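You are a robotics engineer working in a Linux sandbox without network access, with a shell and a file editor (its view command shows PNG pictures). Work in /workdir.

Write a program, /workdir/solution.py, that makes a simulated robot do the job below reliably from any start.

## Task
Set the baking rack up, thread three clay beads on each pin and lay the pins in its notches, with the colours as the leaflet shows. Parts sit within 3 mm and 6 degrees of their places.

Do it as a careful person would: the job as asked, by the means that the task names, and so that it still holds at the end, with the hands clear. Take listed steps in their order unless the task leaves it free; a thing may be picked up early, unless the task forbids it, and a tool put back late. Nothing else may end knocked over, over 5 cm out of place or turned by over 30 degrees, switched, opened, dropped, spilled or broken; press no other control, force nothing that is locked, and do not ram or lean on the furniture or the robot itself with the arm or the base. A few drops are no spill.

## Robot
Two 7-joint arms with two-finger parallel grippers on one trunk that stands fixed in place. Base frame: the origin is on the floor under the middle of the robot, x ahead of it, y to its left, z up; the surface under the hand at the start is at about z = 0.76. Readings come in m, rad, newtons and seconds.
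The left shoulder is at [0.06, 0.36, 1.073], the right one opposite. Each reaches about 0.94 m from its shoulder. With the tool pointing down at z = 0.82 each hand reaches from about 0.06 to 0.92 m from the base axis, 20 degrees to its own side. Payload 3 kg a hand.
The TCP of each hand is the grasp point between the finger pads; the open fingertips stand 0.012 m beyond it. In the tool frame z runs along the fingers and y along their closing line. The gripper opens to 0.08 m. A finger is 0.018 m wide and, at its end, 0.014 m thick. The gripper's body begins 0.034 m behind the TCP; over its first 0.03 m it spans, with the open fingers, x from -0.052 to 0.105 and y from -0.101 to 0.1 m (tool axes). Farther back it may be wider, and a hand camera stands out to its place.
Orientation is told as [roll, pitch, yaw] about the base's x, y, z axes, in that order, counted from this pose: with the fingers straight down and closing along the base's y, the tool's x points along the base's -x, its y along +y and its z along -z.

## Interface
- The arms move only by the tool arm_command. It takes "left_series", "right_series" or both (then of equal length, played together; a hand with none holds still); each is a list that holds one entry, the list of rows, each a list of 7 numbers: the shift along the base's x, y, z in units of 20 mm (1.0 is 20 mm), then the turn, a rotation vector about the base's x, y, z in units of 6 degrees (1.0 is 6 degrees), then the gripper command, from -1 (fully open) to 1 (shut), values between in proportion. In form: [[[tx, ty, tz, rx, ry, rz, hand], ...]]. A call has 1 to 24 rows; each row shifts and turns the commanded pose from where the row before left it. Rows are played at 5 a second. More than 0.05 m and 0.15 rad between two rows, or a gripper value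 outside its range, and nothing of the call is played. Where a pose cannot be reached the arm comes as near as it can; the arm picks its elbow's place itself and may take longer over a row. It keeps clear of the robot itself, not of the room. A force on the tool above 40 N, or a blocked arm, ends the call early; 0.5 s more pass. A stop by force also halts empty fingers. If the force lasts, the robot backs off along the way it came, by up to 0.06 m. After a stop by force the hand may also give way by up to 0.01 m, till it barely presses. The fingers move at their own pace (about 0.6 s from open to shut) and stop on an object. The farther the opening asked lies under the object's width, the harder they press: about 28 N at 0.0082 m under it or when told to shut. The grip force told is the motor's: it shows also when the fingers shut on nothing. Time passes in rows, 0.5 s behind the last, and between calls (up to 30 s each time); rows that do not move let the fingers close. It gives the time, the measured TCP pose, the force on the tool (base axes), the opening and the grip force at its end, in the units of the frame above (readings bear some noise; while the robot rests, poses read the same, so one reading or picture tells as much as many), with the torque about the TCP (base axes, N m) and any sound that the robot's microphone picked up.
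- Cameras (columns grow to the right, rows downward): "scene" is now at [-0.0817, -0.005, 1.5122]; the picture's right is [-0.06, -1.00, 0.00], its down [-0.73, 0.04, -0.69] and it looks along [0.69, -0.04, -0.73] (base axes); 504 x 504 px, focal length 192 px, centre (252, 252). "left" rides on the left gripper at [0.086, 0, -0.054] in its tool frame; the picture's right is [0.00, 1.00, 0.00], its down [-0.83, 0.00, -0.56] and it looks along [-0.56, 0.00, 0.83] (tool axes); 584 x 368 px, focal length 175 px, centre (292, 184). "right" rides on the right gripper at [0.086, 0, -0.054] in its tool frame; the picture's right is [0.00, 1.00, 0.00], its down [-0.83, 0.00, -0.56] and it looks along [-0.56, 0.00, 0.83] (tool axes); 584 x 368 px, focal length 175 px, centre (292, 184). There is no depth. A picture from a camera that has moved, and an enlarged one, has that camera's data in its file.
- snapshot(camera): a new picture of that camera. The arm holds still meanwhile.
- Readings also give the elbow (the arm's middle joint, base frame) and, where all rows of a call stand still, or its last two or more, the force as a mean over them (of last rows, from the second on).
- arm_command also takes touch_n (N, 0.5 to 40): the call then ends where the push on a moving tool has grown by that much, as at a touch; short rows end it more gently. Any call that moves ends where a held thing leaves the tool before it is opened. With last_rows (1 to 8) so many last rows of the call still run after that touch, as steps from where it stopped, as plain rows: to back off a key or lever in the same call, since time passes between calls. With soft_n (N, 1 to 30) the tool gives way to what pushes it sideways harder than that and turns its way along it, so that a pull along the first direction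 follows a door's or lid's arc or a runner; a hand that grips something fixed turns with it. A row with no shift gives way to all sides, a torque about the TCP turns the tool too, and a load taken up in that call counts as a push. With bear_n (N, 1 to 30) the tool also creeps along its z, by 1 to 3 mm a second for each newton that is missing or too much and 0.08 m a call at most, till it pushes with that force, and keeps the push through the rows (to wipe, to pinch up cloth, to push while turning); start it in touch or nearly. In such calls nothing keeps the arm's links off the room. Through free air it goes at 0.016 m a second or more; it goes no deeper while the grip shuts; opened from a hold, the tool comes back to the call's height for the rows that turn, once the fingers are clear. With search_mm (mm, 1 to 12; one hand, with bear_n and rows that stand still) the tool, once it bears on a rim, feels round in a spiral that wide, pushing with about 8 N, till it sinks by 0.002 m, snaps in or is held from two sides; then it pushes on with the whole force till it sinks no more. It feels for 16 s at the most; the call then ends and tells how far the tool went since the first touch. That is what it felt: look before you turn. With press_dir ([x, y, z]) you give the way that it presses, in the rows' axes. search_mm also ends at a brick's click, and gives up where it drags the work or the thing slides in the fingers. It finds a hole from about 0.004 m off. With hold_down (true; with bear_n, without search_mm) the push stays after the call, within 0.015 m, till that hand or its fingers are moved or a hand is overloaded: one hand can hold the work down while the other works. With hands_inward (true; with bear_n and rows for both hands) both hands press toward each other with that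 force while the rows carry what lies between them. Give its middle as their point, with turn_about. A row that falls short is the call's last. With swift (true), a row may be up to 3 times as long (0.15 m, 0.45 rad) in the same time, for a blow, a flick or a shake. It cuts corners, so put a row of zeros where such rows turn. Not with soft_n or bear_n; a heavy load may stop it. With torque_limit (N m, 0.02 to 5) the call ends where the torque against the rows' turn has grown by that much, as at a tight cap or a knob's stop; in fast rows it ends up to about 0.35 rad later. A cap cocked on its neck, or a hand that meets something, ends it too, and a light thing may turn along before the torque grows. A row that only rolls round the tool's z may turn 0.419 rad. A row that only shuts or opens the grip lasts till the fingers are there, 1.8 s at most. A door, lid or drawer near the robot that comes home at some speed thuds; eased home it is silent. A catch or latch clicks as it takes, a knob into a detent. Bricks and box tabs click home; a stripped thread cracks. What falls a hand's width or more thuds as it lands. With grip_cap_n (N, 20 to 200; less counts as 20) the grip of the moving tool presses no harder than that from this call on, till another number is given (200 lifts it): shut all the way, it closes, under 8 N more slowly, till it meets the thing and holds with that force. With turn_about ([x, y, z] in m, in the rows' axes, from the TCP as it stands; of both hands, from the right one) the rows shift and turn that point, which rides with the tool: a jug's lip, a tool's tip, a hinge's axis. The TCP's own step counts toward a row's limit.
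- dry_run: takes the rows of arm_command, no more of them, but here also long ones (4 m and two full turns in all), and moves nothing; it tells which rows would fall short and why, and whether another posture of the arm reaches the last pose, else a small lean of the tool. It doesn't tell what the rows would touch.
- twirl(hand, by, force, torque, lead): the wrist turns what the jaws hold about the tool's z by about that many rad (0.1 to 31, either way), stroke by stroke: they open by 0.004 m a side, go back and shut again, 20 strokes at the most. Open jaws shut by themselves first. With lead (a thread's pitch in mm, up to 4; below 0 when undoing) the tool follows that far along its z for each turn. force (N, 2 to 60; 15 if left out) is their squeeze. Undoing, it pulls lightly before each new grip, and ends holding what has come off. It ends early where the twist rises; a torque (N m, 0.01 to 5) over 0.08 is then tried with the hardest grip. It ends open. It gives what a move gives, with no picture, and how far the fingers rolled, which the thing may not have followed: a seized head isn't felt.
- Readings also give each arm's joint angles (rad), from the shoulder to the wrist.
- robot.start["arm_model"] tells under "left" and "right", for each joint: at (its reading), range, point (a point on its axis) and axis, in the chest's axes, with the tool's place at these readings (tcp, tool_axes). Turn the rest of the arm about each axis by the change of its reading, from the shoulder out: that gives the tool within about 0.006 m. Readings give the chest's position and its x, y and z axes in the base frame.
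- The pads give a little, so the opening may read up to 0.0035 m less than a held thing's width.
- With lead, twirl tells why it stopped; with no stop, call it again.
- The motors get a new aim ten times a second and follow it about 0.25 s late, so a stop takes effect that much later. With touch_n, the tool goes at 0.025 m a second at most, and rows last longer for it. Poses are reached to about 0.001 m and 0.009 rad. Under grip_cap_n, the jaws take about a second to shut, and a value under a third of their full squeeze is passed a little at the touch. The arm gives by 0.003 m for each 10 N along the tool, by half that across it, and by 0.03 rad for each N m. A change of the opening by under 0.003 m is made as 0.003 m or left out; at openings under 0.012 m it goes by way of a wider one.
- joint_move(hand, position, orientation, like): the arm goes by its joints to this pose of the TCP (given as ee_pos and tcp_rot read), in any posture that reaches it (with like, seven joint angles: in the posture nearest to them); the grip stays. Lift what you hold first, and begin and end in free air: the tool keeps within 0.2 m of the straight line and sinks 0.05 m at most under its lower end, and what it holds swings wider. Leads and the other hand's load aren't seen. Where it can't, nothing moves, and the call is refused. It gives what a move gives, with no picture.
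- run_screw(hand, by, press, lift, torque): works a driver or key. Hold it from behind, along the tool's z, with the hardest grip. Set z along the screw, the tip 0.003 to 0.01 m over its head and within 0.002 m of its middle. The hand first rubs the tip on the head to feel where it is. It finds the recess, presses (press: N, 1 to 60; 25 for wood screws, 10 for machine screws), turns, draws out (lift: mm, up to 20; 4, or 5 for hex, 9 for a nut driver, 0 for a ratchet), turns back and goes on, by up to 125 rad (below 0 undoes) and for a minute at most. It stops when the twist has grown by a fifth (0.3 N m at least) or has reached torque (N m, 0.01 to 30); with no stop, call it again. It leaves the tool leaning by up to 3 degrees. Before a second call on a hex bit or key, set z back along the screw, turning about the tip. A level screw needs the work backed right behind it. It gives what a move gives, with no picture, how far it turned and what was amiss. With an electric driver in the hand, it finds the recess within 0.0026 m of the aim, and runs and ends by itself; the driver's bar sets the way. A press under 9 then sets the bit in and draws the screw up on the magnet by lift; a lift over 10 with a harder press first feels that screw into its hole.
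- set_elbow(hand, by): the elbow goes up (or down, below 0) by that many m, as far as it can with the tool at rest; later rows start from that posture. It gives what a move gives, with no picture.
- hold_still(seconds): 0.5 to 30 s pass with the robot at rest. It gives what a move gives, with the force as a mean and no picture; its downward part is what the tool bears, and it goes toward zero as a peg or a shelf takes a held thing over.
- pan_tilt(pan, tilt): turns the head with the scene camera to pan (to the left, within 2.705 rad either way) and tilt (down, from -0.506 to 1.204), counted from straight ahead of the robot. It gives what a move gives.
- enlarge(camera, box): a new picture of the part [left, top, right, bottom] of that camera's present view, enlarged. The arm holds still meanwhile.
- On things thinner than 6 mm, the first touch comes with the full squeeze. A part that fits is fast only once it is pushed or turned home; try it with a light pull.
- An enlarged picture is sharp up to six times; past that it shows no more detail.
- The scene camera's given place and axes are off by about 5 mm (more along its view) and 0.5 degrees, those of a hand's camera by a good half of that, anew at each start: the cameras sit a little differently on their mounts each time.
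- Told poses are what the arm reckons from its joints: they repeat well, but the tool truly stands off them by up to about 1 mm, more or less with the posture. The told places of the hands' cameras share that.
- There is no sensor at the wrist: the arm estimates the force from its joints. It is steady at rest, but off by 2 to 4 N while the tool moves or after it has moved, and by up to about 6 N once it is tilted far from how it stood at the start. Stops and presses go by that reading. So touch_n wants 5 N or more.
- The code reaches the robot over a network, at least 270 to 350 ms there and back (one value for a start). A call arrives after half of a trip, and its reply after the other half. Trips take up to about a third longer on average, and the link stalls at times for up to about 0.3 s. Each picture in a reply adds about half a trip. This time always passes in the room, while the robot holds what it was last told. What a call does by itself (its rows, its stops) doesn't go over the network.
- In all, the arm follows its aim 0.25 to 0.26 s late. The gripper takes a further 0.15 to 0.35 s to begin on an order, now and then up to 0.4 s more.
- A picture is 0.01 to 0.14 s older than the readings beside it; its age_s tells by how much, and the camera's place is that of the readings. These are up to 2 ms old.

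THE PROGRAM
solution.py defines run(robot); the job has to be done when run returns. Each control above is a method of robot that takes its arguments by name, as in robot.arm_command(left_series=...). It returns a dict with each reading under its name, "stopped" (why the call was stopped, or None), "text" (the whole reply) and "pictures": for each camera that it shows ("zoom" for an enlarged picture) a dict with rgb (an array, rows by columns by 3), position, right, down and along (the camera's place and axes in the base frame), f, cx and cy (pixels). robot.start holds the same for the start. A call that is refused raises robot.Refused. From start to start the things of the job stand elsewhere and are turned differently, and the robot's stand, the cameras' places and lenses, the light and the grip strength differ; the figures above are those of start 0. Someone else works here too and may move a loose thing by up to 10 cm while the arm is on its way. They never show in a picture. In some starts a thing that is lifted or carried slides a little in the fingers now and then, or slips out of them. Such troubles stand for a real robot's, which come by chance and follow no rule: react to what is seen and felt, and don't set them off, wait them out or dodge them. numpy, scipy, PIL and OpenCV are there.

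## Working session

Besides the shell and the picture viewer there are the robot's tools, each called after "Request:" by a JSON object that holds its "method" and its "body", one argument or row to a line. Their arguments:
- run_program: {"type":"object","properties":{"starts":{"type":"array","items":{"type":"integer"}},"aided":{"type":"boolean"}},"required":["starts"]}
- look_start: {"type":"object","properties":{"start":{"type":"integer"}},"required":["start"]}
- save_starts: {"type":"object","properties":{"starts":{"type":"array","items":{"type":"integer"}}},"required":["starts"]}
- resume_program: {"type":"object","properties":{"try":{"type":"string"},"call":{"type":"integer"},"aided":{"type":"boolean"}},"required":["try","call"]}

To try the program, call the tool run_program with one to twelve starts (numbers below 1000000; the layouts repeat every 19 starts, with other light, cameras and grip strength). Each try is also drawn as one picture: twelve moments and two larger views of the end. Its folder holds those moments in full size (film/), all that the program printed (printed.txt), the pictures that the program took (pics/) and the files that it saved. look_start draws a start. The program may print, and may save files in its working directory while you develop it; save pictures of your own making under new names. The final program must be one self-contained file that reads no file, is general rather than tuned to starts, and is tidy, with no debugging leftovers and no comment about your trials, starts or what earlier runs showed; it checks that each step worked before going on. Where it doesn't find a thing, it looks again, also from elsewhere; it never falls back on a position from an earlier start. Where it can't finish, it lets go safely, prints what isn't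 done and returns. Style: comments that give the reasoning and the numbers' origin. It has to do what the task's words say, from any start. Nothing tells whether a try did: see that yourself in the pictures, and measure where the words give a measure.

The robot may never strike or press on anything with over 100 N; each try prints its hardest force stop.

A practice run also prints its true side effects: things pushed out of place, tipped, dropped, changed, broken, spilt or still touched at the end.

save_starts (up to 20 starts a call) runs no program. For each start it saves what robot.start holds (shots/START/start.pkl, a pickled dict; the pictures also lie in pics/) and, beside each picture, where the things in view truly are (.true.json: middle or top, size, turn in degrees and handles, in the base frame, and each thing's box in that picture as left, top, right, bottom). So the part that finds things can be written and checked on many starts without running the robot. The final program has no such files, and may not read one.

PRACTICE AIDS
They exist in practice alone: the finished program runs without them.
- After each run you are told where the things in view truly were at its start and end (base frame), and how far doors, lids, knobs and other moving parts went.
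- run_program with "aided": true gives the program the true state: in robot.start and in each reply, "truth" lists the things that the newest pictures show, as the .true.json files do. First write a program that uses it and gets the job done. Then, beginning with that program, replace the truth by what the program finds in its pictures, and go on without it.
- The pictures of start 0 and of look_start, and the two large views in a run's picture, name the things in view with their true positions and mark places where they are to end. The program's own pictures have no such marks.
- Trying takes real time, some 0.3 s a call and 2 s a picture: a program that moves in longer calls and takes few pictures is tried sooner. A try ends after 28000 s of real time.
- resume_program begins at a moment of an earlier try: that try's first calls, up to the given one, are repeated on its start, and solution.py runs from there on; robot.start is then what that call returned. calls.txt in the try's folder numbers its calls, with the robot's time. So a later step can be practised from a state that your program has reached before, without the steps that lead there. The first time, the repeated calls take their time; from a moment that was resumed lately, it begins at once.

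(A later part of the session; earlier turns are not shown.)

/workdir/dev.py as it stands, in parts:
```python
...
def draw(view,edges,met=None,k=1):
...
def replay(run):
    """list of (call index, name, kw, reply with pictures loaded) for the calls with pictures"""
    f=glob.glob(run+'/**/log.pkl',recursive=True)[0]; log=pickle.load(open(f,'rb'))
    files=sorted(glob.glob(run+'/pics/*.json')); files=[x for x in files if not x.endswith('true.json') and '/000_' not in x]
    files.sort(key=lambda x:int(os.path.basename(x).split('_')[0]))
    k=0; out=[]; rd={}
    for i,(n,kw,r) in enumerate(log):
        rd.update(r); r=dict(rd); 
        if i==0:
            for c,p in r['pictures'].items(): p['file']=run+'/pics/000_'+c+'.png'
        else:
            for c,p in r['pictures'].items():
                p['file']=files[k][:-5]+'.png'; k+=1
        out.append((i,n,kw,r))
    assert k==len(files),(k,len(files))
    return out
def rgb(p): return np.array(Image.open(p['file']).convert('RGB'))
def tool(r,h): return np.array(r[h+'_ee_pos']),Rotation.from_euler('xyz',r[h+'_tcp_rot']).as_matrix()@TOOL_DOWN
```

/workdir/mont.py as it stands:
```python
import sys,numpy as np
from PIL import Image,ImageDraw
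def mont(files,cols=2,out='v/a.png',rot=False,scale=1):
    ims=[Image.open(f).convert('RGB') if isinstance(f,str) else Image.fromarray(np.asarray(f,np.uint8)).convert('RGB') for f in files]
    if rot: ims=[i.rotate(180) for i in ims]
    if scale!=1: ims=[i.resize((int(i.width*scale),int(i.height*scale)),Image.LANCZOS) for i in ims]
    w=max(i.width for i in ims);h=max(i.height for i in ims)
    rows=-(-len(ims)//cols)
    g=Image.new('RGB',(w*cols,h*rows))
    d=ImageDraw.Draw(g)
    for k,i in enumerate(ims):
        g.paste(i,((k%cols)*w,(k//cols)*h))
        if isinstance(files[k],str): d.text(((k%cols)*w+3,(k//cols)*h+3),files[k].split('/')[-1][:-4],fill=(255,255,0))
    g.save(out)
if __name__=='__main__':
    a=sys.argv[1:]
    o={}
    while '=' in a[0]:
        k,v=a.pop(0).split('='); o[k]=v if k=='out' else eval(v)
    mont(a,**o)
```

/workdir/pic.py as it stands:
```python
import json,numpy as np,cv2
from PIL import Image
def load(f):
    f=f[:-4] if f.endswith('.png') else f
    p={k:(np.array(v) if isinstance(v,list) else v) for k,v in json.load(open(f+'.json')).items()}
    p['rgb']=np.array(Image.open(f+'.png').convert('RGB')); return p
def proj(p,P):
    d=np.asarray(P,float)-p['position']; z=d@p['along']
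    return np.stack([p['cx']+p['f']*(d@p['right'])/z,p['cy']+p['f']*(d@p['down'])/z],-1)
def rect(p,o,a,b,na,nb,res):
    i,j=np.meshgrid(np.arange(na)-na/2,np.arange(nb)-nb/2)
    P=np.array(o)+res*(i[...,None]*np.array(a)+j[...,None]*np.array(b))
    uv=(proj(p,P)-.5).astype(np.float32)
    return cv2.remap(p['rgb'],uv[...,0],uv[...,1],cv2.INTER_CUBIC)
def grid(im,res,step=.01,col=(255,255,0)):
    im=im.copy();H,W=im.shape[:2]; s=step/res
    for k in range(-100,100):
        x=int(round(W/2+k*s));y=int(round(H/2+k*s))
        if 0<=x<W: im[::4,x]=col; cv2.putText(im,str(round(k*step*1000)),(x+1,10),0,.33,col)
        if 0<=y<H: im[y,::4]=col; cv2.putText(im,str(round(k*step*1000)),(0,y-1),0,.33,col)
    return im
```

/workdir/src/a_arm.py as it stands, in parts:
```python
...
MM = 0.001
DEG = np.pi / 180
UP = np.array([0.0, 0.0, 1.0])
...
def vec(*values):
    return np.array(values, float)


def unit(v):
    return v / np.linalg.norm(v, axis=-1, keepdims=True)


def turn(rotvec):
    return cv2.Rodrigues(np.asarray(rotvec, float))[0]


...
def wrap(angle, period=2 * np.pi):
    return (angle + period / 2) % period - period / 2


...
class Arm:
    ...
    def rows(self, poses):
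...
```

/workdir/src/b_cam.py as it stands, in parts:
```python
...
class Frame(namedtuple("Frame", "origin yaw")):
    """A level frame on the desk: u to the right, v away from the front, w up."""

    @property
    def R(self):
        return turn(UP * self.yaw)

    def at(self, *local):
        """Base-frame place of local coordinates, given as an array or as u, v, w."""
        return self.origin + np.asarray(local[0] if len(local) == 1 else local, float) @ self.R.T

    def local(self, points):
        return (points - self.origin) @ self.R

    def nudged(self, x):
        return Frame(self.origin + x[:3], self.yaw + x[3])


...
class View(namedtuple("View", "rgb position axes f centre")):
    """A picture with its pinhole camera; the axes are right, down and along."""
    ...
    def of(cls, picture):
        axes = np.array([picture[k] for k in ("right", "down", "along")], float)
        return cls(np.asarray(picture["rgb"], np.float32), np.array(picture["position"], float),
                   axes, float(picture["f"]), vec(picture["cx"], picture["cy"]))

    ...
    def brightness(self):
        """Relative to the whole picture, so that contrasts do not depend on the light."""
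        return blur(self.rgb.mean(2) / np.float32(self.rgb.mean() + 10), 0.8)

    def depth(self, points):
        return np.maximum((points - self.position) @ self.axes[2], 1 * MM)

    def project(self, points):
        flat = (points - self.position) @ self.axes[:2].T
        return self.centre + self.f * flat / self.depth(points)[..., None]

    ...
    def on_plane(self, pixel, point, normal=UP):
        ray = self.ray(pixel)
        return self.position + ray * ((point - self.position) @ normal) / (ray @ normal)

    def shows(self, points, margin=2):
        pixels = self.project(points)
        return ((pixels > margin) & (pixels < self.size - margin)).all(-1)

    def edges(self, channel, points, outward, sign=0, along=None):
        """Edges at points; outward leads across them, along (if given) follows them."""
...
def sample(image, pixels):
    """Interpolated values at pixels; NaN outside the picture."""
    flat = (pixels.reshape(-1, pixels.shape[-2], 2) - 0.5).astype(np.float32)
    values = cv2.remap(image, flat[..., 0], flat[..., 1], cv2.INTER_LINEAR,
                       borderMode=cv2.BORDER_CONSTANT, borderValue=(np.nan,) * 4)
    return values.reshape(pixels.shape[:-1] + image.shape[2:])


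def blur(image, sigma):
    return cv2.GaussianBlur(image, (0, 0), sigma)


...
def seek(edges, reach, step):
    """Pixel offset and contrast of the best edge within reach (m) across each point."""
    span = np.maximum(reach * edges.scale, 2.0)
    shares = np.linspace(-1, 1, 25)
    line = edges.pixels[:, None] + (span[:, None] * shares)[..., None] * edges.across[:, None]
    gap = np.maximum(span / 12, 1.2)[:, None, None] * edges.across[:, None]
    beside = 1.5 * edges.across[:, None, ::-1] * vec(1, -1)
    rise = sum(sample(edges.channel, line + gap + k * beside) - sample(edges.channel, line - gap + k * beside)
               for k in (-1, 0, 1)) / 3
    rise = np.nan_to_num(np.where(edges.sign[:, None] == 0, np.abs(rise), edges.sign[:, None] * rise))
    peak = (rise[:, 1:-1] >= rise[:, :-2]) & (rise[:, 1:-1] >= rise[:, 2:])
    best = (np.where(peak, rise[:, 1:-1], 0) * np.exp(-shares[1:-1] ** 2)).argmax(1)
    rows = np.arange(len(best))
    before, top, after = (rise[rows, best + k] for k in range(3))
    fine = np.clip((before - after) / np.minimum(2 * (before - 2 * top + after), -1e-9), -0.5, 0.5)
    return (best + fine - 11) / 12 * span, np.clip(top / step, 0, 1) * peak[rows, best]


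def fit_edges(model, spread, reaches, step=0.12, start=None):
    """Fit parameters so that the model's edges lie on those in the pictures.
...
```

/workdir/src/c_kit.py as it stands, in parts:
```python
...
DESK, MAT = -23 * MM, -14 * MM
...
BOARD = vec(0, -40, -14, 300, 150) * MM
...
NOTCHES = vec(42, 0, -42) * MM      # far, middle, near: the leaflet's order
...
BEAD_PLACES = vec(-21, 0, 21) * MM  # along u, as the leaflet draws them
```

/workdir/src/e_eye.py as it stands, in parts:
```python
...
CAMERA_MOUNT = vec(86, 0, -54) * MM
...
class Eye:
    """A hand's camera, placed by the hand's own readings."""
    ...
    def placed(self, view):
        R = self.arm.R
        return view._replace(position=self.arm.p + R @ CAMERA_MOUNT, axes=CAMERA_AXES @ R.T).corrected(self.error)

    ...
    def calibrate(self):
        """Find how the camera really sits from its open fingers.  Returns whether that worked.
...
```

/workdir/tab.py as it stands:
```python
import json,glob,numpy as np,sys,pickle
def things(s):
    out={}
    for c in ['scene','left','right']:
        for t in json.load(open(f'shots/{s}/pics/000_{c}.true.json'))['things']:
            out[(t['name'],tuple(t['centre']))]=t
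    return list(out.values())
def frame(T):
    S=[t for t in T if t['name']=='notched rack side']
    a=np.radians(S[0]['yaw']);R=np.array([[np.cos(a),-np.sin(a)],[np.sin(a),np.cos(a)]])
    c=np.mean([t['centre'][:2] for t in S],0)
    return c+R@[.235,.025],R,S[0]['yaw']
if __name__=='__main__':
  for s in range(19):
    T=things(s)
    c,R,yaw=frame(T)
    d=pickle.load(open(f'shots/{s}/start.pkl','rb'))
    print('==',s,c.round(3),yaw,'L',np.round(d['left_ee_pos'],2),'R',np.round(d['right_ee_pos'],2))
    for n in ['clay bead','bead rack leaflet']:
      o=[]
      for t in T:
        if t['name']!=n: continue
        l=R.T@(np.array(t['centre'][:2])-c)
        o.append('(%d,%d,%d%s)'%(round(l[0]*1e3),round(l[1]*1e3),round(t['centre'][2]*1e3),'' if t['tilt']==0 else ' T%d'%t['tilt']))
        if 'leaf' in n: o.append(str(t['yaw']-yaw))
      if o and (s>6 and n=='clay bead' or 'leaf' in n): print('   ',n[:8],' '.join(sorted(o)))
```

Request:
{"method": "run_program", "body": {
  "starts": [0,2,3,5],
  "aided": true
}}

```text
start 0: the program ran to its end; ended at 35 s after 19 calls; force stops 0; side effects: none; picture: runs/015_start0/film.png
truly, at the start (base frame, m): notched rack side middle [0.813, 0.198, 0.797], turned -135.0 degrees; notched rack side middle [0.785, 0.17, 0.797], turned -135.0 degrees; bead pin middle [0.686, 0.163, 0.835], turned -135.0 degrees; clay bead middle [0.407, -0.013, 0.779], turned -52.0 degrees; clay bead middle [0.459, 0.106, 0.77], turned -134.0 degrees; clay bead middle [0.573, 0.172, 0.779], turned -41.0 degrees; bead pin middle [0.732, 0.117, 0.835], turned -135.0 degrees; clay bead middle [0.513, -0.226, 0.779], turned 22.0 degrees; clay bead middle [0.39, -0.24, 0.77], turned -61.0 degrees; clay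 bead middle [0.43, -0.072, 0.779], turned -17.0 degrees; bead pin middle [0.778, 0.071, 0.835], turned -135.0 degrees; clay bead middle [0.51, 0.148, 0.77], turned -9.0 degrees; clay bead middle [0.598, -0.094, 0.779], turned 1.0 degrees; clay bead middle [0.527, -0.169, 0.779], turned 157.0 degrees; baking rack base middle [0.651, 0.0, 0.776], turned -135.0 degrees; bead board middle [0.622, 0.028, 0.775], turned -135.0 degrees
truly, at the end (base frame, m): notched rack side middle [0.813, 0.198, 0.797], turned -135.0 degrees; notched rack side middle [0.785, 0.17, 0.797], turned -135.0 degrees; bead pin middle [0.686, 0.163, 0.835], turned -135.0 degrees; clay bead middle [0.407, -0.013, 0.779], turned -52.0 degrees; clay bead middle [0.459, 0.106, 0.77], turned -134.0 degrees; clay bead middle [0.573, 0.172, 0.779], turned -41.0 degrees; bead pin middle [0.732, 0.117, 0.835], turned -135.0 degrees; clay bead middle [0.513, -0.226, 0.779], turned 22.0 degrees; clay bead middle [0.39, -0.24, 0.77], turned -61.0 degrees; clay bead middle [0.43, -0.072, 0.779], turned -17.0 degrees; bead pin middle [0.778, 0.071, 0.835], turned -135.0 degrees; clay bead middle [0.51, 0.148, 0.77], turned -9.0 degrees; clay bead middle [0.598, -0.094, 0.779], turned 1.0 degrees; clay bead middle [0.527, -0.169, 0.779], turned 157.0 degrees; kitchen scale tare button middle [0.445, -0.805, 0.929], slid to -0.0 (shut 0.0, open 0.002); kitchen scale middle [0.545, -0.827, 0.919], turned -135.0 degrees
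truly, parts that move: kitchen scale tare button slides from 0 (shut) to 2 (open) mm: -0 at the start, -0 to -0 on the way, -0 at the end
[np.True_, np.True_] [array([ 1.7, -0. , -1.9]), array([ 0.2, -1.5, -4.8])]
left [ 0.6678 -0.0018  0.783 ] (array([ 6.508e-01, -6.000e-04,  7.815e-01]), np.float64(-135.21))
l 18 l 18 l 18 l 18 l 18 l 18

start 2: the program ran to its end; ended at 33 s after 19 calls; force stops 0; side effects: none; picture: runs/015_start2/film.png
truly, at the start (base frame, m): notched rack side middle [0.485, 0.615, 0.797], turned -90.0 degrees; notched rack side middle [0.485, 0.575, 0.797], turned -90.0 degrees; bead pin middle [0.42, 0.5, 0.835], turned -90.0 degrees; clay bead middle [0.362, 0.432, 0.779], turned 54.0 degrees; clay bead middle [0.422, 0.273, 0.779], turned 84.0 degrees; clay bead middle [0.306, 0.272, 0.77], turned 167.0 degrees; bead pin middle [0.485, 0.5, 0.835], turned -90.0 degrees; clay bead middle [0.361, 0.309, 0.779], turned 23.0 degrees; clay bead middle [0.5, 0.114, 0.779], turned -38.0 degrees; clay bead middle [0.59, 0.07, 0.779], turned 62.0 degrees; bead pin middle [0.55, 0.5, 0.835], turned -90.0 degrees; clay bead middle [0.544, 0.461, 0.779], turned 144.0 degrees; clay bead middle [0.445, 0.098, 0.779], turned -109.0 degrees; clay bead middle [0.497, 0.065, 0.779], turned 75.0 degrees; bead board middle [0.47, 0.36, 0.775], turned -90.0 degrees; baking rack base middle [0.51, 0.36, 0.776], turned -90.0 degrees
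truly, at the end (base frame, m): notched rack side middle [0.485, 0.615, 0.797], turned -90.0 degrees; notched rack side middle [0.485, 0.575, 0.797], turned -90.0 degrees; bead pin middle [0.42, 0.5, 0.835], turned -90.0 degrees; clay bead middle [0.362, 0.432, 0.779], turned 54.0 degrees; clay bead middle [0.422, 0.273, 0.779], turned 84.0 degrees; clay bead middle [0.306, 0.272, 0.77], turned 167.0 degrees; bead pin middle [0.485, 0.5, 0.835], turned -90.0 degrees; clay bead middle [0.361, 0.309, 0.779], turned 23.0 degrees; clay bead middle [0.5, 0.114, 0.779], turned -38.0 degrees; clay bead middle [0.59, 0.07, 0.779], turned 62.0 degrees; bead pin middle [0.55, 0.5, 0.835], turned -90.0 degrees; clay bead middle [0.544, 0.461, 0.779], turned 144.0 degrees; clay bead middle [0.445, 0.098, 0.779], turned -109.0 degrees; clay bead middle [0.497, 0.065, 0.779], turned 75.0 degrees; baking rack base middle [0.51, 0.36, 0.776], turned -90.0 degrees; bead board middle [0.47, 0.36, 0.775], turned -90.0 degrees
[np.True_, np.True_] [array([ 0.2, -2. , -8.1]), array([ 3.3, -0.4, -0.9])]
left [0.498  0.3574 0.783 ] (array([0.5123, 0.3599, 0.7826]), np.float64(-90.07))
l 18 l 18 l 18 l 18 l 18 l 18

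start 3: the program ran to its end; ended at 42 s after 20 calls; force stops 0; side effects: none; picture: runs/015_start3/film.png
truly, at the start (base frame, m): notched rack side middle [0.884, 0.198, 0.797], turned -135.0 degrees; notched rack side middle [0.856, 0.17, 0.797], turned -135.0 degrees; bead pin middle [0.757, 0.163, 0.835], turned -135.0 degrees; clay bead middle [0.797, 0.171, 0.779], turned 51.0 degrees; clay bead middle [0.622, 0.05, 0.779], turned 28.0 degrees; clay bead middle [0.359, -0.135, 0.77], turned 168.0 degrees; bead pin middle [0.803, 0.117, 0.835], turned -135.0 degrees; clay bead middle [0.487, -0.237, 0.77], turned -97.0 degrees; clay bead middle [0.405, -0.013, 0.77], turned 55.0 degrees; clay bead middle [0.535, -0.073, 0.779], turned -9.0 degrees; bead pin middle [0.849, 0.071, 0.835], turned -135.0 degrees; clay bead middle [0.71, 0.129, 0.779], turned 24.0 degrees; clay bead middle [0.518, 0.101, 0.77], turned -168.0 degrees; clay bead middle [0.541, 0.036, 0.779], turned -5.0 degrees; baking rack base middle [0.721, 0.0, 0.776], turned -135.0 degrees; bead rack leaflet middle [0.867, -0.204, 0.893], turned -132.0 degrees
truly, at the end (base frame, m): notched rack side middle [0.884, 0.198, 0.797], turned -135.0 degrees; notched rack side middle [0.856, 0.17, 0.797], turned -135.0 degrees; bead pin middle [0.757, 0.163, 0.835], turned -135.0 degrees; clay bead middle [0.797, 0.171, 0.779], turned 51.0 degrees; clay bead middle [0.622, 0.05, 0.779], turned 28.0 degrees; clay bead middle [0.359, -0.135, 0.77], turned 168.0 degrees; bead pin middle [0.803, 0.117, 0.835], turned -135.0 degrees; clay bead middle [0.487, -0.237, 0.77], turned -97.0 degrees; clay bead middle [0.405, -0.013, 0.77], turned 55.0 degrees; clay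 bead middle [0.535, -0.073, 0.779], turned -9.0 degrees; bead pin middle [0.849, 0.071, 0.835], turned -135.0 degrees; clay bead middle [0.71, 0.129, 0.779], turned 24.0 degrees; clay bead middle [0.518, 0.101, 0.77], turned -168.0 degrees; clay bead middle [0.541, 0.036, 0.779], turned -5.0 degrees
[np.True_, np.True_] [array([ 0.6, -2.5, -1.2]), array([ 0.4, -0.3,  2. ])]
left [0.7448 0.0052 0.783 ] (array([ 7.213e-01, -6.000e-04,  7.839e-01]), np.float64(-134.94))
l 18 l 18 l 18 l 18 l 18 l 18

start 5: the program ran to its end; ended at 33 s after 19 calls; force stops 0; side effects: none; picture: runs/015_start5/film.png
truly, at the start (base frame, m): notched rack side middle [0.435, 0.665, 0.797], turned -90.0 degrees; notched rack side middle [0.435, 0.625, 0.797], turned -90.0 degrees; bead pin middle [0.37, 0.55, 0.835], turned -90.0 degrees; clay bead middle [0.494, 0.177, 0.779], turned -9.0 degrees; clay bead middle [0.315, 0.407, 0.779], turned 110.0 degrees; clay bead middle [0.461, 0.593, 0.779], turned -153.0 degrees; bead pin middle [0.435, 0.55, 0.835], turned -90.0 degrees; clay bead middle [0.275, 0.074, 0.77], turned 76.0 degrees; clay bead middle [0.612, 0.16, 0.77], turned 151.0 degrees; clay bead middle [0.354, 0.224, 0.779], turned 23.0 degrees; bead pin middle [0.5, 0.55, 0.835], turned -90.0 degrees; clay bead middle [0.284, 0.449, 0.779], turned 171.0 degrees; clay bead middle [0.503, 0.118, 0.779], turned -32.0 degrees; clay bead middle [0.297, 0.189, 0.779], turned -101.0 degrees; baking rack base middle [0.46, 0.41, 0.776], turned -90.0 degrees; bead board middle [0.42, 0.41, 0.775], turned -90.0 degrees
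truly, at the end (base frame, m): notched rack side middle [0.435, 0.665, 0.797], turned -90.0 degrees; notched rack side middle [0.435, 0.625, 0.797], turned -90.0 degrees; bead pin middle [0.37, 0.55, 0.835], turned -90.0 degrees; clay bead middle [0.494, 0.177, 0.779], turned -9.0 degrees; clay bead middle [0.315, 0.407, 0.779], turned 110.0 degrees; clay bead middle [0.461, 0.593, 0.779], turned -153.0 degrees; bead pin middle [0.435, 0.55, 0.835], turned -90.0 degrees; clay bead middle [0.275, 0.074, 0.77], turned 76.0 degrees; clay bead middle [0.612, 0.16, 0.77], turned 151.0 degrees; clay bead middle [0.354, 0.224, 0.779], turned 23.0 degrees; bead pin middle [0.5, 0.55, 0.835], turned -90.0 degrees; clay bead middle [0.284, 0.449, 0.779], turned 171.0 degrees; clay bead middle [0.503, 0.118, 0.779], turned -32.0 degrees; clay bead middle [0.297, 0.189, 0.779], turned -101.0 degrees; baking rack base middle [0.46, 0.41, 0.776], turned -90.0 degrees; bead board middle [0.42, 0.41, 0.775], turned -90.0 degrees
[np.True_, np.True_] [array([ 0. , -1.7, -0.1]), array([-0.3, -1.1,  2. ])]
left [0.456  0.4036 0.783 ] (array([0.4584, 0.4101, 0.7832]), np.float64(-89.86))
l 18 l 18 l 18 l 18 l 18 l 18
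```

```bash
cd /workdir && python3 - <<'E'
from dev import *
F=[]
for s in (0,3):
    Z=[r['pictures']['zoom']['file'] for i,n,kw,r in replay(f'runs/015_start{s}') if n=='enlarge']
    F+=Z[2:]
mont(F,cols=4,rot=True,scale=.62)
E
```

```text
(no output)
```

View /workdir/v/a.png

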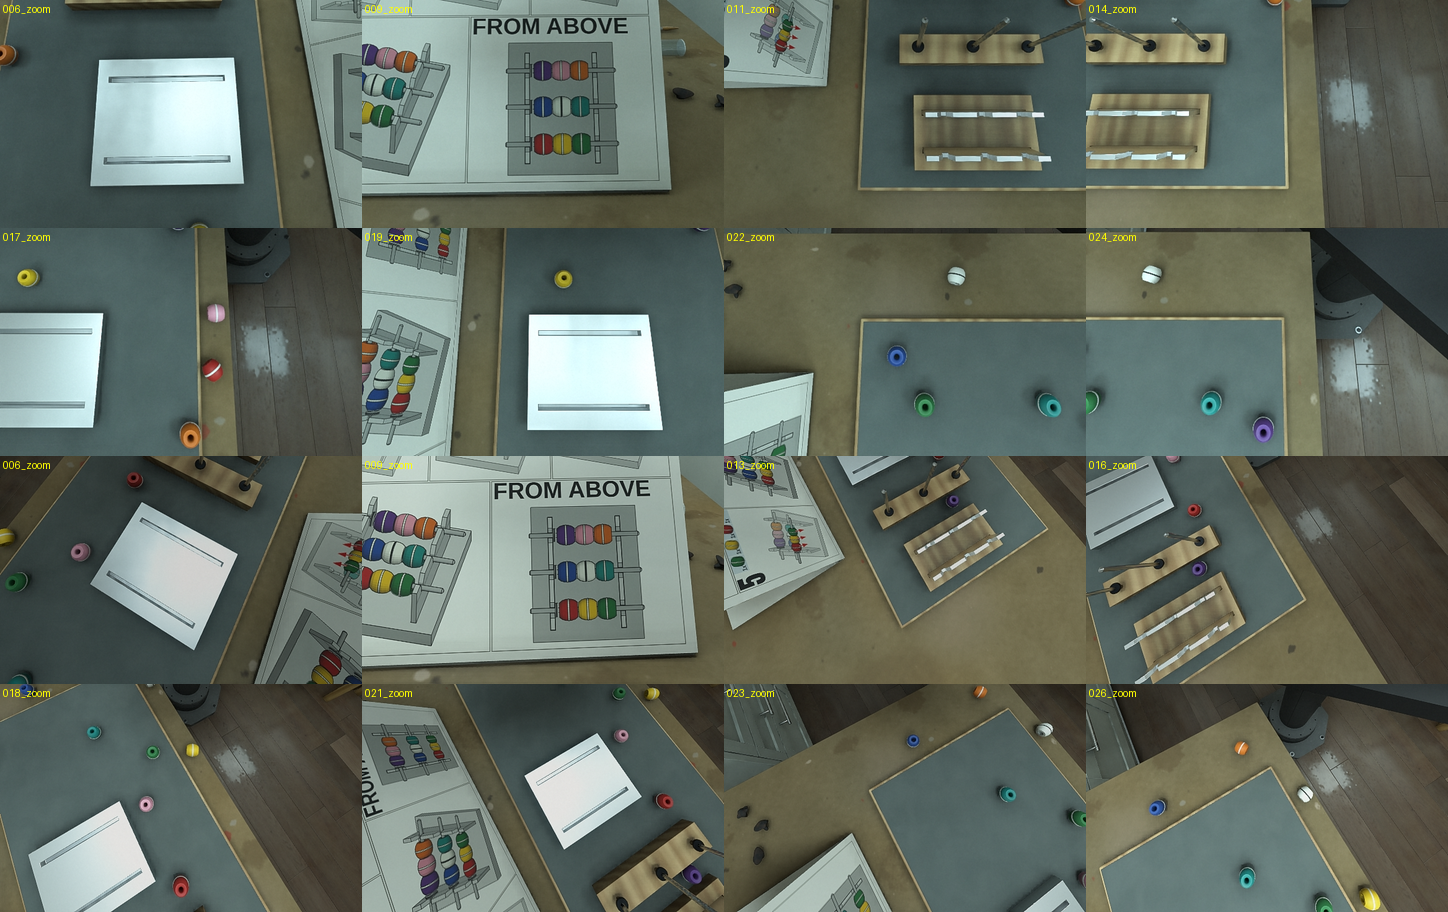

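```bash
cd /workdir && cat >> dev.py <<'E'
def views(run):
    """(call no, eye name, View placed as the program does, truth) of all enlarges; the first two calibrate"""
    L=replay(run); st=L[0][3]; out=[]
    class A: pass
    eyes={}
    for i,n,kw,r in L:
        if n!='enlarge' or kw['camera']=='scene': continue
        h=kw['camera']; pic=dict(r['pictures']['zoom']); pic['rgb']=rgb(pic)
        if h not in eyes:
            a=A(); a.name=h; a.robot=A(); a.robot.start={'pictures':{h:dict(st['pictures'][h],rgb=np.zeros((368,584,3)))}}
            eyes[h]=e=Eye(a); a.p,a.R=tool(r,h); a.width=r[h+'_gripper_width']
            a.robot.enlarge=lambda **k:{'pictures':{'zoom':pic}}; e.calibrate()
        e=eyes[h]; e.arm.p,e.arm.R=tool(r,h)
        v=e.placed(View.of(pic)); out.append(namedtuple('Shot','i hand view truth p R width file told')(i,h,v,r.get('truth',[]),e.arm.p,e.arm.R,r[h+'_gripper_width'],pic['file'],pic['position']))
    return out
def true_board(s):
    from tab import things,frame
    c,R,yaw=frame(things(s%19)); return Frame(vec(*c,.783),yaw*DEG)
E
cat > t_leaf.py <<'E'
from dev import *
from tab import things
for s in (0,2,3,5):
    S=views(f'runs/015_start{s}'); v=S[3].view; b=true_board(s)
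    T=[t for sh in S for t in sh.truth if 'leaflet' in t['name']][0]
    lf=Frame(vec(*T['centre'][:2],.76),T['yaw']*DEG)
    im=blur(v.rgb,2); sat=(im.max(2)-im.min(2))/(im.max(2)+1)
    # base drawing: dark grey quadrilateral; take the corner beads from saturated blobs
    m=cv2.morphologyEx(np.uint8(sat>.5),cv2.MORPH_CLOSE,np.ones((1,9)))
    g=blur(v.rgb.mean(2),.8); paper=np.percentile(g,80)
    q=cv2.morphologyEx(np.uint8((g<.8*paper)),cv2.MORPH_CLOSE,np.ones((3,3)))
    C=[c for c in cv2.findContours(q,cv2.RETR_CCOMP,cv2.CHAIN_APPROX_NONE)[0]]
    best=None
    for c in C:
        if 25000<cv2.contourArea(c)<50000:
            mm=np.zeros_like(q); cv2.drawContours(mm,[c],0,1,-1); mm=cv2.morphologyEx(mm,cv2.MORPH_OPEN,np.ones((15,15)))
            c=max(cv2.findContours(mm,cv2.RETR_LIST,cv2.CHAIN_APPROX_NONE)[0],key=len); a=cv2.approxPolyDP(c,8,True)
            if len(a)==4 and c[:,0,0].min()>2 and c[:,0,0].max()<580: best=a[:,0]+.5
    P=best[np.argsort(np.arctan2(*(best-best.mean(0)).T[::-1]))]
    obj=vec([60,-72,0],[-60,-72,0],[-60,72,0],[60,72,0])*MM
    K=np.array([[v.f,0,v.centre[0]],[0,v.f,v.centre[1]],[0,0,1]])
    ok,r,t=cv2.solvePnP(obj,P.astype(float),K,None,flags=cv2.SOLVEPNP_IPPE)
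    R=lf.R.T@v.axes.T@turn(r.ravel()); 
    # bottom edge: strongest bright-to-dark step below the panel
    col=int(P[:2,0].mean()); r0=int(P[:2,1].mean())-8; prof=g[:r0,col-3:col+4].mean(1); row=np.argmax(np.diff(prof))+1
    e=lf.local(v.on_plane(vec(col,row),vec(0,0,.762)))
    cam=lf.local(v.position); d=lf.R.T@v.axes.T@t.ravel(); n=R[:,2]; k=((e-cam)@n)/(d@n)
    print(s,T['size'],'leaflet',(b.local(lf.origin)*1e3).round(),T['yaw']-b.yaw/DEG,'u',R[:,0].round(2),'slope',round(np.degrees(np.arctan2(R[2,1],R[1,1])),1),'edge',(e*1e3).round(1),'scale',round(k,3),'panel',((cam+k*d)*1e3).round(1))
    res=[(sh.told-(sh.p+sh.R@CAMERA_MOUNT))*1e3 for sh in S[2:]]; print('   told-tcp sd',np.std(res,0).round(2))
print()
for s in range(19):
    b=true_board(s); o=[]
    for t in things(s):
        if t['name']=='clay bead' and t['centre'][2]<.775:
            l=b.local(vec(*t['centre'])); d=np.maximum(np.abs(l[:2]-BOARD[:2])-BOARD[3:],0)
            o.append('(%d,%d) d%d %s'%(l[0]*1e3,l[1]*1e3,np.linalg.norm(d)*1e3,'L%d'%wrap(t['yaw']-b.yaw/DEG,180) if t['tilt']==90 else 'up'))
    print(s,' | '.join(o))
E
python3 t_leaf.py
```

```text
0 [0.42, 0.193, 0.265] leaflet [ 25. 256. -23.] 1.0 u [ 1.    0.02 -0.01] slope 59.1 edge [127.1 -91.5   2. ] scale 0.736 panel [127.6 -58.3  57.5]
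   told-tcp sd [0.39 0.31 0.25]
2 [0.42, 0.193, 0.265] leaflet [-19. 234. -23.] 2.0 u [ 1. -0.  0.] slope 59.1 edge [126.9 -93.5   2. ] scale 0.729 panel [126.9 -60.3  57.6]
   told-tcp sd [0.3  0.16 0.32]
3 [0.42, 0.193, 0.265] leaflet [ 41. 247. -23.] 3.0 u [ 1. -0. -0.] slope 59.5 edge [125.8 -95.    2. ] scale 0.731 panel [127.  -62.2  57.6]
   told-tcp sd [0.23 0.25 0.46]Traceback (most recent call last):
  File "/workdir/t_leaf.py", line 19, in <module>
    P=best[np.argsort(np.arctan2(*(best-best.mean(0)).T[::-1]))]
                                        ^^^^^^^^^
AttributeError: 'NoneType' object has no attribute 'mean'
```

```bash
cd /workdir && sed -i 's/for s in (0,2,3,5):/for s in ():/' t_leaf.py && python3 t_leaf.py; cat > t_col.py <<'E'
from dev import *
for s in (0,2,3,5):
    S=views(f'runs/015_start{s}'); b=true_board(s); v=S[3].view
    T=[t for sh in S for t in sh.truth if 'leaflet' in t['name']][0]
    lf=Frame(vec(*T['centre'][:2],.76),T['yaw']*DEG); up=vec(0,np.cos(60*DEG),np.sin(60*DEG))
    pts=lf.at(vec(.127,-.0605,.0575)+.73*(NOTCHES[:,None,None]*up+BEAD_PLACES[None,:,None]*vec(1,0,0))).reshape(-1,3)
    def med(v,p,r):
        g=np.mgrid[-5:6,-5:6].reshape(2,-1).T/5; g=g[(g**2).sum(1)<=1]
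        return np.nanmedian(sample(v.rgb,(v.project(p)+g*r*v.f/v.depth(p))[None])[0],0)
    mat=med(S[2].view,b.at(0,-.095,MAT),.01)
    C=np.array([med(v,p,.005) for p in pts]); print(s,'mat',mat.round(),'paper',med(v,lf.at(.185,-.0605,.0575),.003).round())
    B={}
    for sh in S[4:]:
        for t in sh.truth:
            p=vec(*t['centre'])
            if t['name']=='clay bead' and sh.view.shows(p,15): B.setdefault(tuple(p),[]).append(med(sh.view,p,.009))
    Bm=np.array([np.median(x,0) for x in B.values()])
    ang=np.degrees(np.arccos(np.clip(unit(C)@unit(Bm).T,-1,1))); i,j=linear_sum_assignment(ang)
    for a,c in zip(i,j):
        print('  ',C[a].round(),Bm[c].round(),'ang %.1f next %.1f'%(ang[a,c],np.sort(ang[:,c])[1]),'ratio',[round(float(x.sum()/C[a].sum()),2) for x in list(B.values())[c]]) if s in(0,3) else print(end='%.0f/%.0f '%(ang[a,c],np.sort(ang[:,c])[1]))
    print()
E
python3 t_col.py
```

```text
0 (60,-210) d20 L1 | (354,-14) d54 L74 | (-5,-203) d13 L-54
1 (95,-212) d22 L-22 | (309,115) d10 up
2 (87,-204) d14 up
3 (351,-160) d51 L-57 | (333,1) d33 up | (233,-214) d24 L10 | (72,-215) d25 L-33
4 (37,-214) d24 L-11
5 (336,-185) d36 L-14 | (250,151) d41 L61
6 (246,124) d14 L-3 | (336,30) d36 up
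7 
8 (326,-133) d26 L79 | (51,-225) d35 up
9 (314,-42) d14 up | (101,-203) d13 up | (314,60) d14 up | (266,156) d46 up | (171,-202) d12 up
10 (353,-160) d53 L-26 | (270,122) d12 L0
11 
12 (273,-201) d11 up | (356,-58) d56 L-83 | (313,-10) d13 up
13 (-18,-227) d37 up
14 (341,-19) d41 up | (350,42) d50 L50
15 (165,-202) d12 up | (286,-205) d15 up
16 (313,-114) d13 up | (354,98) d54 L75
17 (139,-201) d11 up | (-5,-201) d11 up
18 (129,-215) d25 L-13 | (349,25) d49 L75
0 mat [61. 79. 78.] paper [131. 151. 143.]
   [47. 38. 72.] [ 93.  75. 146.] ang 1.0 next 14.5 ratio [1.99]
   [115.  86.  94.] [195. 162. 182.] ang 3.5 next 7.9 ratio [1.83]
   [110.  63.  29.] [156.  96.  36.] ang 2.7 next 10.5 ratio [1.42]
   [28. 50. 91.] [ 53.  89. 158.] ang 1.6 next 13.7 ratio [1.77]
   [125. 146. 134.] [192. 220. 213.] ang 1.4 next 10.3 ratio [1.43, 1.66]
   [24. 77. 71.] [ 40. 129. 125.] ang 1.3 next 14.4 ratio [1.42, 2.0]
   [99. 36. 34.] [155.  66.  62.] ang 3.7 next 9.8 ratio [1.67]
   [128. 117.  31.] [158. 151.  39.] ang 1.4 next 13.9 ratio [1.29, 1.23]
   [27. 70. 41.] [ 52. 119.  76.] ang 2.6 next 12.2 ratio [1.79]

2 mat [78. 95. 97.] paper [157. 175. 172.]
0/15 1/9 2/11 2/13 1/9 2/14 7/10 1/13 3/12 
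3 mat [52. 63. 61.] paper [155. 171. 163.]
   [56. 44. 82.] [46. 33. 69.] ang 2.1 next 15.7 ratio [0.74, 1.06, 0.81]
   [136.  99. 108.] [158. 123. 137.] ang 2.3 next 8.1 ratio [1.51, 0.92]
   [130.  72.  35.] [212. 137.  69.] ang 4.3 next 10.2 ratio [1.77]
   [32. 55. 99.] [ 43.  72. 130.] ang 0.4 next 15.0 ratio [1.18, 1.45]
   [145. 159. 147.] [195. 209. 204.] ang 1.4 next 9.4 ratio [1.16, 1.54]
   [29. 89. 82.] [ 33. 112. 107.] ang 1.9 next 15.1 ratio [1.26, 1.17, 1.46]
   [113.  38.  37.] [121.  36.  33.] ang 3.0 next 12.1 ratio [1.01, 1.12, 0.85]
   [146. 129.  34.] [199. 189.  60.] ang 3.1 next 14.2 ratio [1.45, 1.11, 1.63]
   [33. 78. 46.] [41. 93. 57.] ang 1.5 next 12.7 ratio [1.6, 0.85]

5 mat [71. 80. 75.] paper [184. 190. 174.]
0/15 3/8 1/10 2/15 1/10 2/15 0/9 2/14 0/12 
```

```bash
cd /workdir && python3 - <<'E'
import re
s=open('src/b_cam.py').read()
s=s.replace('''    rise = np.nan_to_num(np.where(edges.sign[:, None] == 0, np.abs(rise), edges.sign[:, None] * rise))
''','''    if rise.ndim == 3:
        rise = np.linalg.norm(rise, axis=2)
    rise = np.nan_to_num(np.where(edges.sign[:, None] == 0, np.abs(rise), edges.sign[:, None] * rise))
''')
s=s.replace('''    def depth(self, points):''','''    @property
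    def colours(self):
        """Logarithmic, so that edges count alike in light and in shade."""
        return np.log(blur(self.rgb, 0.9) + np.float32(0.2 * self.rgb.mean() + 1))

    def depth(self, points):''')
open('src/b_cam.py','w').write(s)
E
cat >> src/f_see.py <<'E'


def likeness(image, colour):
    """How nearly (0 to 1) each pixel has a colour; both are relative to the mat's colour."""
    # A bead and its drawing differ by up to 4 degrees, two beads by 8 and more.
    angle = np.arccos(np.clip(unit(image + 1e-3) @ unit(colour), -1, 1))
    like = np.exp(-(angle / (7 * DEG)) ** 2)
    if is_pale(colour):
        like *= np.clip((image.mean(-1) - 1.1) / 0.6, 0, 1)
    return np.nan_to_num(like).astype(np.float32)


def is_pale(colour):
    """White differs from the mat only in brightness."""
    return unit(colour) @ unit(np.ones(3)) > np.cos(8 * DEG)


def blobs(like, radius):
    """How well a disc of that radius (pixels) stands out at each place."""
    reach = int(1.7 * radius)
    distance = np.hypot(*np.mgrid[-reach:reach + 1, -reach:reach + 1]) / radius
    disc, ring = distance < 0.95, (distance > 1.2) & (distance < 1.7)
    return cv2.filter2D(like, -1, np.float32(disc / disc.sum() - 1.5 * ring / ring.sum()))


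def across(axis):
    """Two unit directions at right angles to an axis, as rows."""
    first = unit(np.cross(axis, UP if abs(axis[2]) < 0.7 else vec(1, 0, 0)))
    return np.array([first, np.cross(axis, first)])


def silhouette(view, channel, centre, axis, profile, angles):
    """The outline of a convex body of revolution, whose profile lists (height, radius).

    Angles count round the line of sight from the side to which the axis points.
    """
    sight = centre - view.position
    lean = profile[:, 1].max() / np.linalg.norm(sight)
    sight = unit(sight)
    first = unit(axis - (axis @ sight) * sight + 1e-9)
    outward = np.cos(angles)[:, None] * first + np.sin(angles)[:, None] * np.cross(sight, first)
    # The outline is where a plane through the camera touches the body.
    normal = unit(outward - lean * sight)
    height = normal @ axis
    radial = normal - height[:, None] * axis
    touch = profile[(np.c_[height, np.linalg.norm(radial, axis=1)] @ profile.T).argmax(1)]
    points = centre + touch[:, :1] * axis + touch[:, 1:] * unit(radial)
    return view.edges(channel, points, outward, 0, np.cross(normal, points - view.position))


def bead_edges(view, colours, band, centre, axis):
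    """A bead's outline, and the two borders of the band round its waist."""
    toward = view.position - centre
    front = unit(toward - (toward @ axis) * axis + 1e-9)
    angles = np.tile(np.linspace(-65, 65, 12) * DEG, 2)[:, None]
    radial = np.cos(angles) * front + np.sin(angles) * np.cross(axis, front)
    side = np.repeat([1, -1], 12)[:, None] * axis
    return [silhouette(view, colours, centre, axis, BEAD_PROFILE, np.arange(5, 360, 10) * DEG),
            view.edges(band, centre + BAND[0] * side + BAND[1] * radial, side, -1, np.cross(axis, radial))]


def band_channel(view, colour):
    """Highest on a bead's band: white on a coloured bead, black on a white one."""
    darkest = view.colours.min(2)
    return -darkest if is_pale(colour) else darkest
E
cat >> src/c_kit.py <<'E'
# The bead is a barrel: (height, radius) along its outline, and of its band's border.
BEAD_PROFILE = np.array([(s, 11 - 4.6 * (s / 10) ** 2) for s in np.linspace(-10, 10, 41)]) * MM
BAND = vec(0.8, 11.1) * MM

# The leaflet is a card folded like a tent.  Its frame has its origin in the
# middle of the view from above, which is drawn at a scale of 0.73.
LEAFLET_SLOPE = vec(0, np.cos(60 * DEG), np.sin(60 * DEG))
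LEAFLET_SCALE = 0.73
E
cat > t_shape.py <<'E'
from dev import *
L=replay('runs/014_start1'); Z=[r for i,n,kw,r in L if n=='enlarge']
data=[]
for k in (0,4,8,12,16,2,10,18):
    r=Z[k]; p=r['pictures']['zoom']; v=View.of(dict(p,rgb=rgb(p))); t,R=tool(r,'left')
    if k%4: c=t-UP*.0045
    else: c=min((vec(*x['centre']) for x in r['truth'] if x['name']=='clay bead'),key=lambda c:np.linalg.norm(c-t))
    col=vec(1,1,1) if k in(8,10) else vec(1,0,0)
    data.append((v,v.colours,band_channel(v,col),c))
def model(x):
    global BEAD_PROFILE,BAND
    g=x[:6]; s=np.linspace(-1,1,81)
    BEAD_PROFILE=np.c_[s*(.01+g[0]),.011-(.0046+g[1])*s**2-g[2]*(s**4-s**2)]; BAND=vec(.0008+g[3],.0111+g[4])
    return [e for i,(v,c,b,ctr) in enumerate(data) for e in bead_edges(v,c,b,ctr+x[6+3*i:9+3*i],UP)]
sp=[1e-6]*6+[.004]*24
x,met=fit_edges(model,sp,vec(6,5,4,3,2,1)*MM,.3)
sp=[.001,.001,.002,.0005,.0005,1e-6]+[.004]*24
x,met=fit_edges(model,sp,vec(1.5,1,.7,.5,.4,.4)*MM,.3,x)
print((x[:6]*1e3).round(2)); print((x[6:]*1e3).reshape(-1,3).round(1).T,[m.mean().round(2) for m in met])
E_=model(x); mont([draw(data[i][0],E_[2*i:2*i+2],met[2*i:2*i+2],k=2)[130:620,330:850] for i in (0,2,3,5,6,7)],cols=3,rot=True,scale=.8)
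E
python3 t_shape.py
```

```text
[0. 0. 0. 0. 0. 0.]
[[-5.8 -5.9 -6.8 -5.8 -5.8  0.6  0.5  0.5]
 [ 0.7  0.6  0.4  0.6  0.1  5.4  1.1  5.7]
 [ 8.3  8.2  9.   7.8  7.7  6.   0.3  4.3]] [np.float64(0.5), np.float64(0.58), np.float64(0.61), np.float64(0.5), np.float64(0.53), np.float64(0.92), np.float64(0.64), np.float64(0.54), np.float64(0.58), np.float64(0.46), np.float64(0.39), np.float64(0.54), np.float64(0.19), np.float64(0.58), np.float64(0.33), np.float64(0.54)]
```

View /workdir/v/a.png

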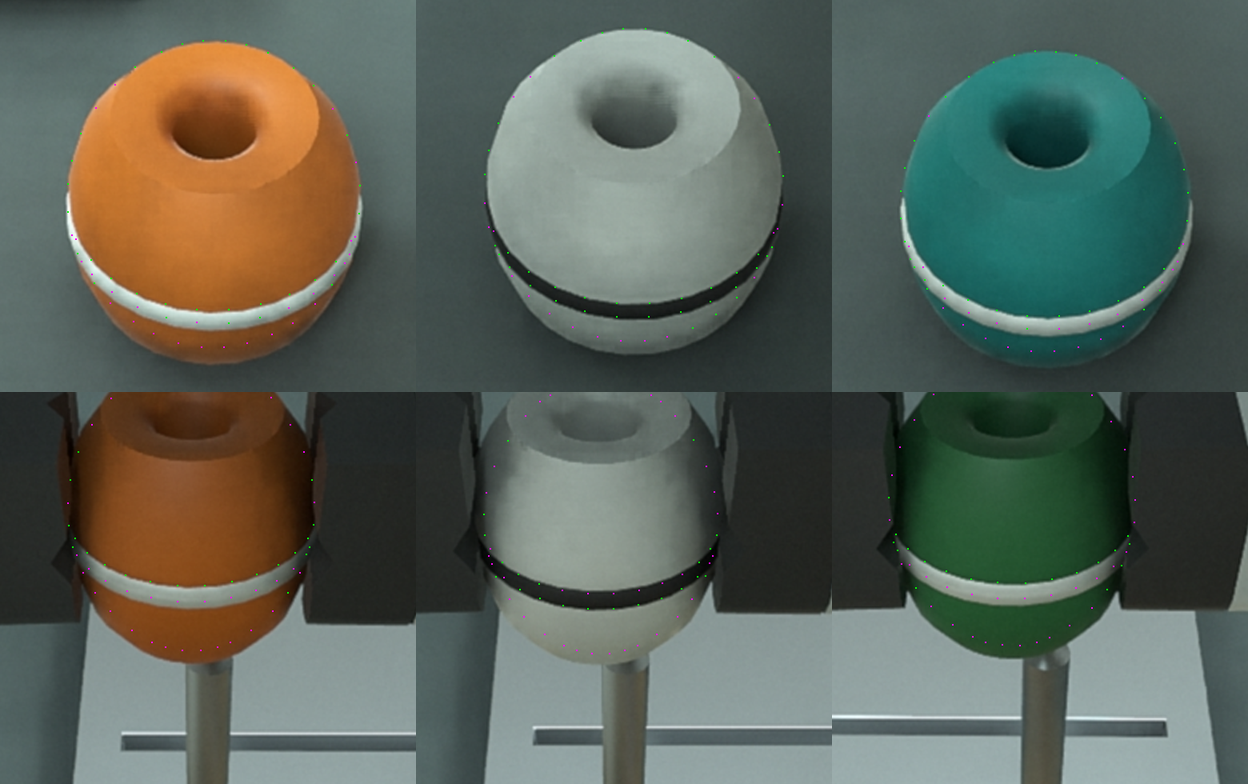

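```bash
cd /workdir && cat > t_shape.py <<'E'
from dev import *
import dev
L=replay('runs/014_start1'); Z=[r for i,n,kw,r in L if n=='enlarge']
class A: pass
a=A(); a.name='left'; a.robot=A(); a.robot.start={'pictures':{'left':dict(L[0][3]['pictures']['left'],rgb=np.zeros((368,584,3)))}}
e=Eye(a); r=Z[2]; a.p,a.R=tool(r,'left'); a.width=r['left_gripper_width']; pic=dict(r['pictures']['zoom']); pic['rgb']=rgb(pic); a.robot.enlarge=lambda **k:{'pictures':{'zoom':pic}}
print(e.calibrate(),e.error*1e3)
data=[]
for k in (0,4,8,12,16,2,10,18):
    r=Z[k]; p=r['pictures']['zoom']; a.p,a.R=t,R=tool(r,'left'); v=e.placed(View.of(dict(p,rgb=rgb(p))))
    if k%4: c=t-UP*.0045
    else: c=min((vec(*x['centre']) for x in r['truth'] if x['name']=='clay bead'),key=lambda c:np.linalg.norm(c-t))
    col=vec(1,1,1) if k in(8,10) else vec(1,0,0)
    data.append((v,v.colours,band_channel(v,col),c))
def model(x):
    g=x[:6]; s=np.linspace(-1,1,81)
    dev.BEAD_PROFILE=np.c_[s*(.01+g[0]),.011+g[5]-(.0033+g[1])*s**2-g[2]*(s**4-s**2)]; dev.BAND=vec(.0007+g[3],.0111+g[4])
    return [e for i,(v,c,b,ctr) in enumerate(data) for e in bead_edges(v,c,b,ctr+x[6+3*i:9+3*i],UP)]
sp=[1e-6]*6+[.002]*24
x,met=fit_edges(model,sp,vec(3,2,1)*MM,.3)
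sp=[1e-6,.001,.002,.0005,.0005,.001]+[.002]*24
x,met=fit_edges(model,sp,vec(1.5,1,.7,.5,.4,.4,.3)*MM,.3,x)
print((x[:6]*1e3).round(2)); print((x[6:]*1e3).reshape(-1,3).round(1).T,np.round([m.mean() for m in met],2))
E_=model(x); mont([draw(data[i][0],E_[2*i:2*i+2],met[2*i:2*i+2],k=2)[130:660,330:850] for i in (0,2,3,5,6,7)],cols=3,rot=True,scale=.8)
E
python3 t_shape.py
```

```text
False [0. 0. 0. 0. 0. 0.]
[ 0.   -0.22  1.65  0.56  0.44  0.48]
[[-1.  -1.  -1.8 -0.8 -0.5  0.   0.   0. ]
 [-0.6 -0.3 -0.8 -0.6 -0.4  0.2  1.1  0.7]
 [-0.2 -0.7  1.8 -0.9 -0.4  0.7 -0.3 -0.1]] [0.75 0.88 0.78 0.92 0.89 0.62 0.72 0.83 0.5  0.88 0.69 1.   0.28 0.5  0.72 0.96]
```

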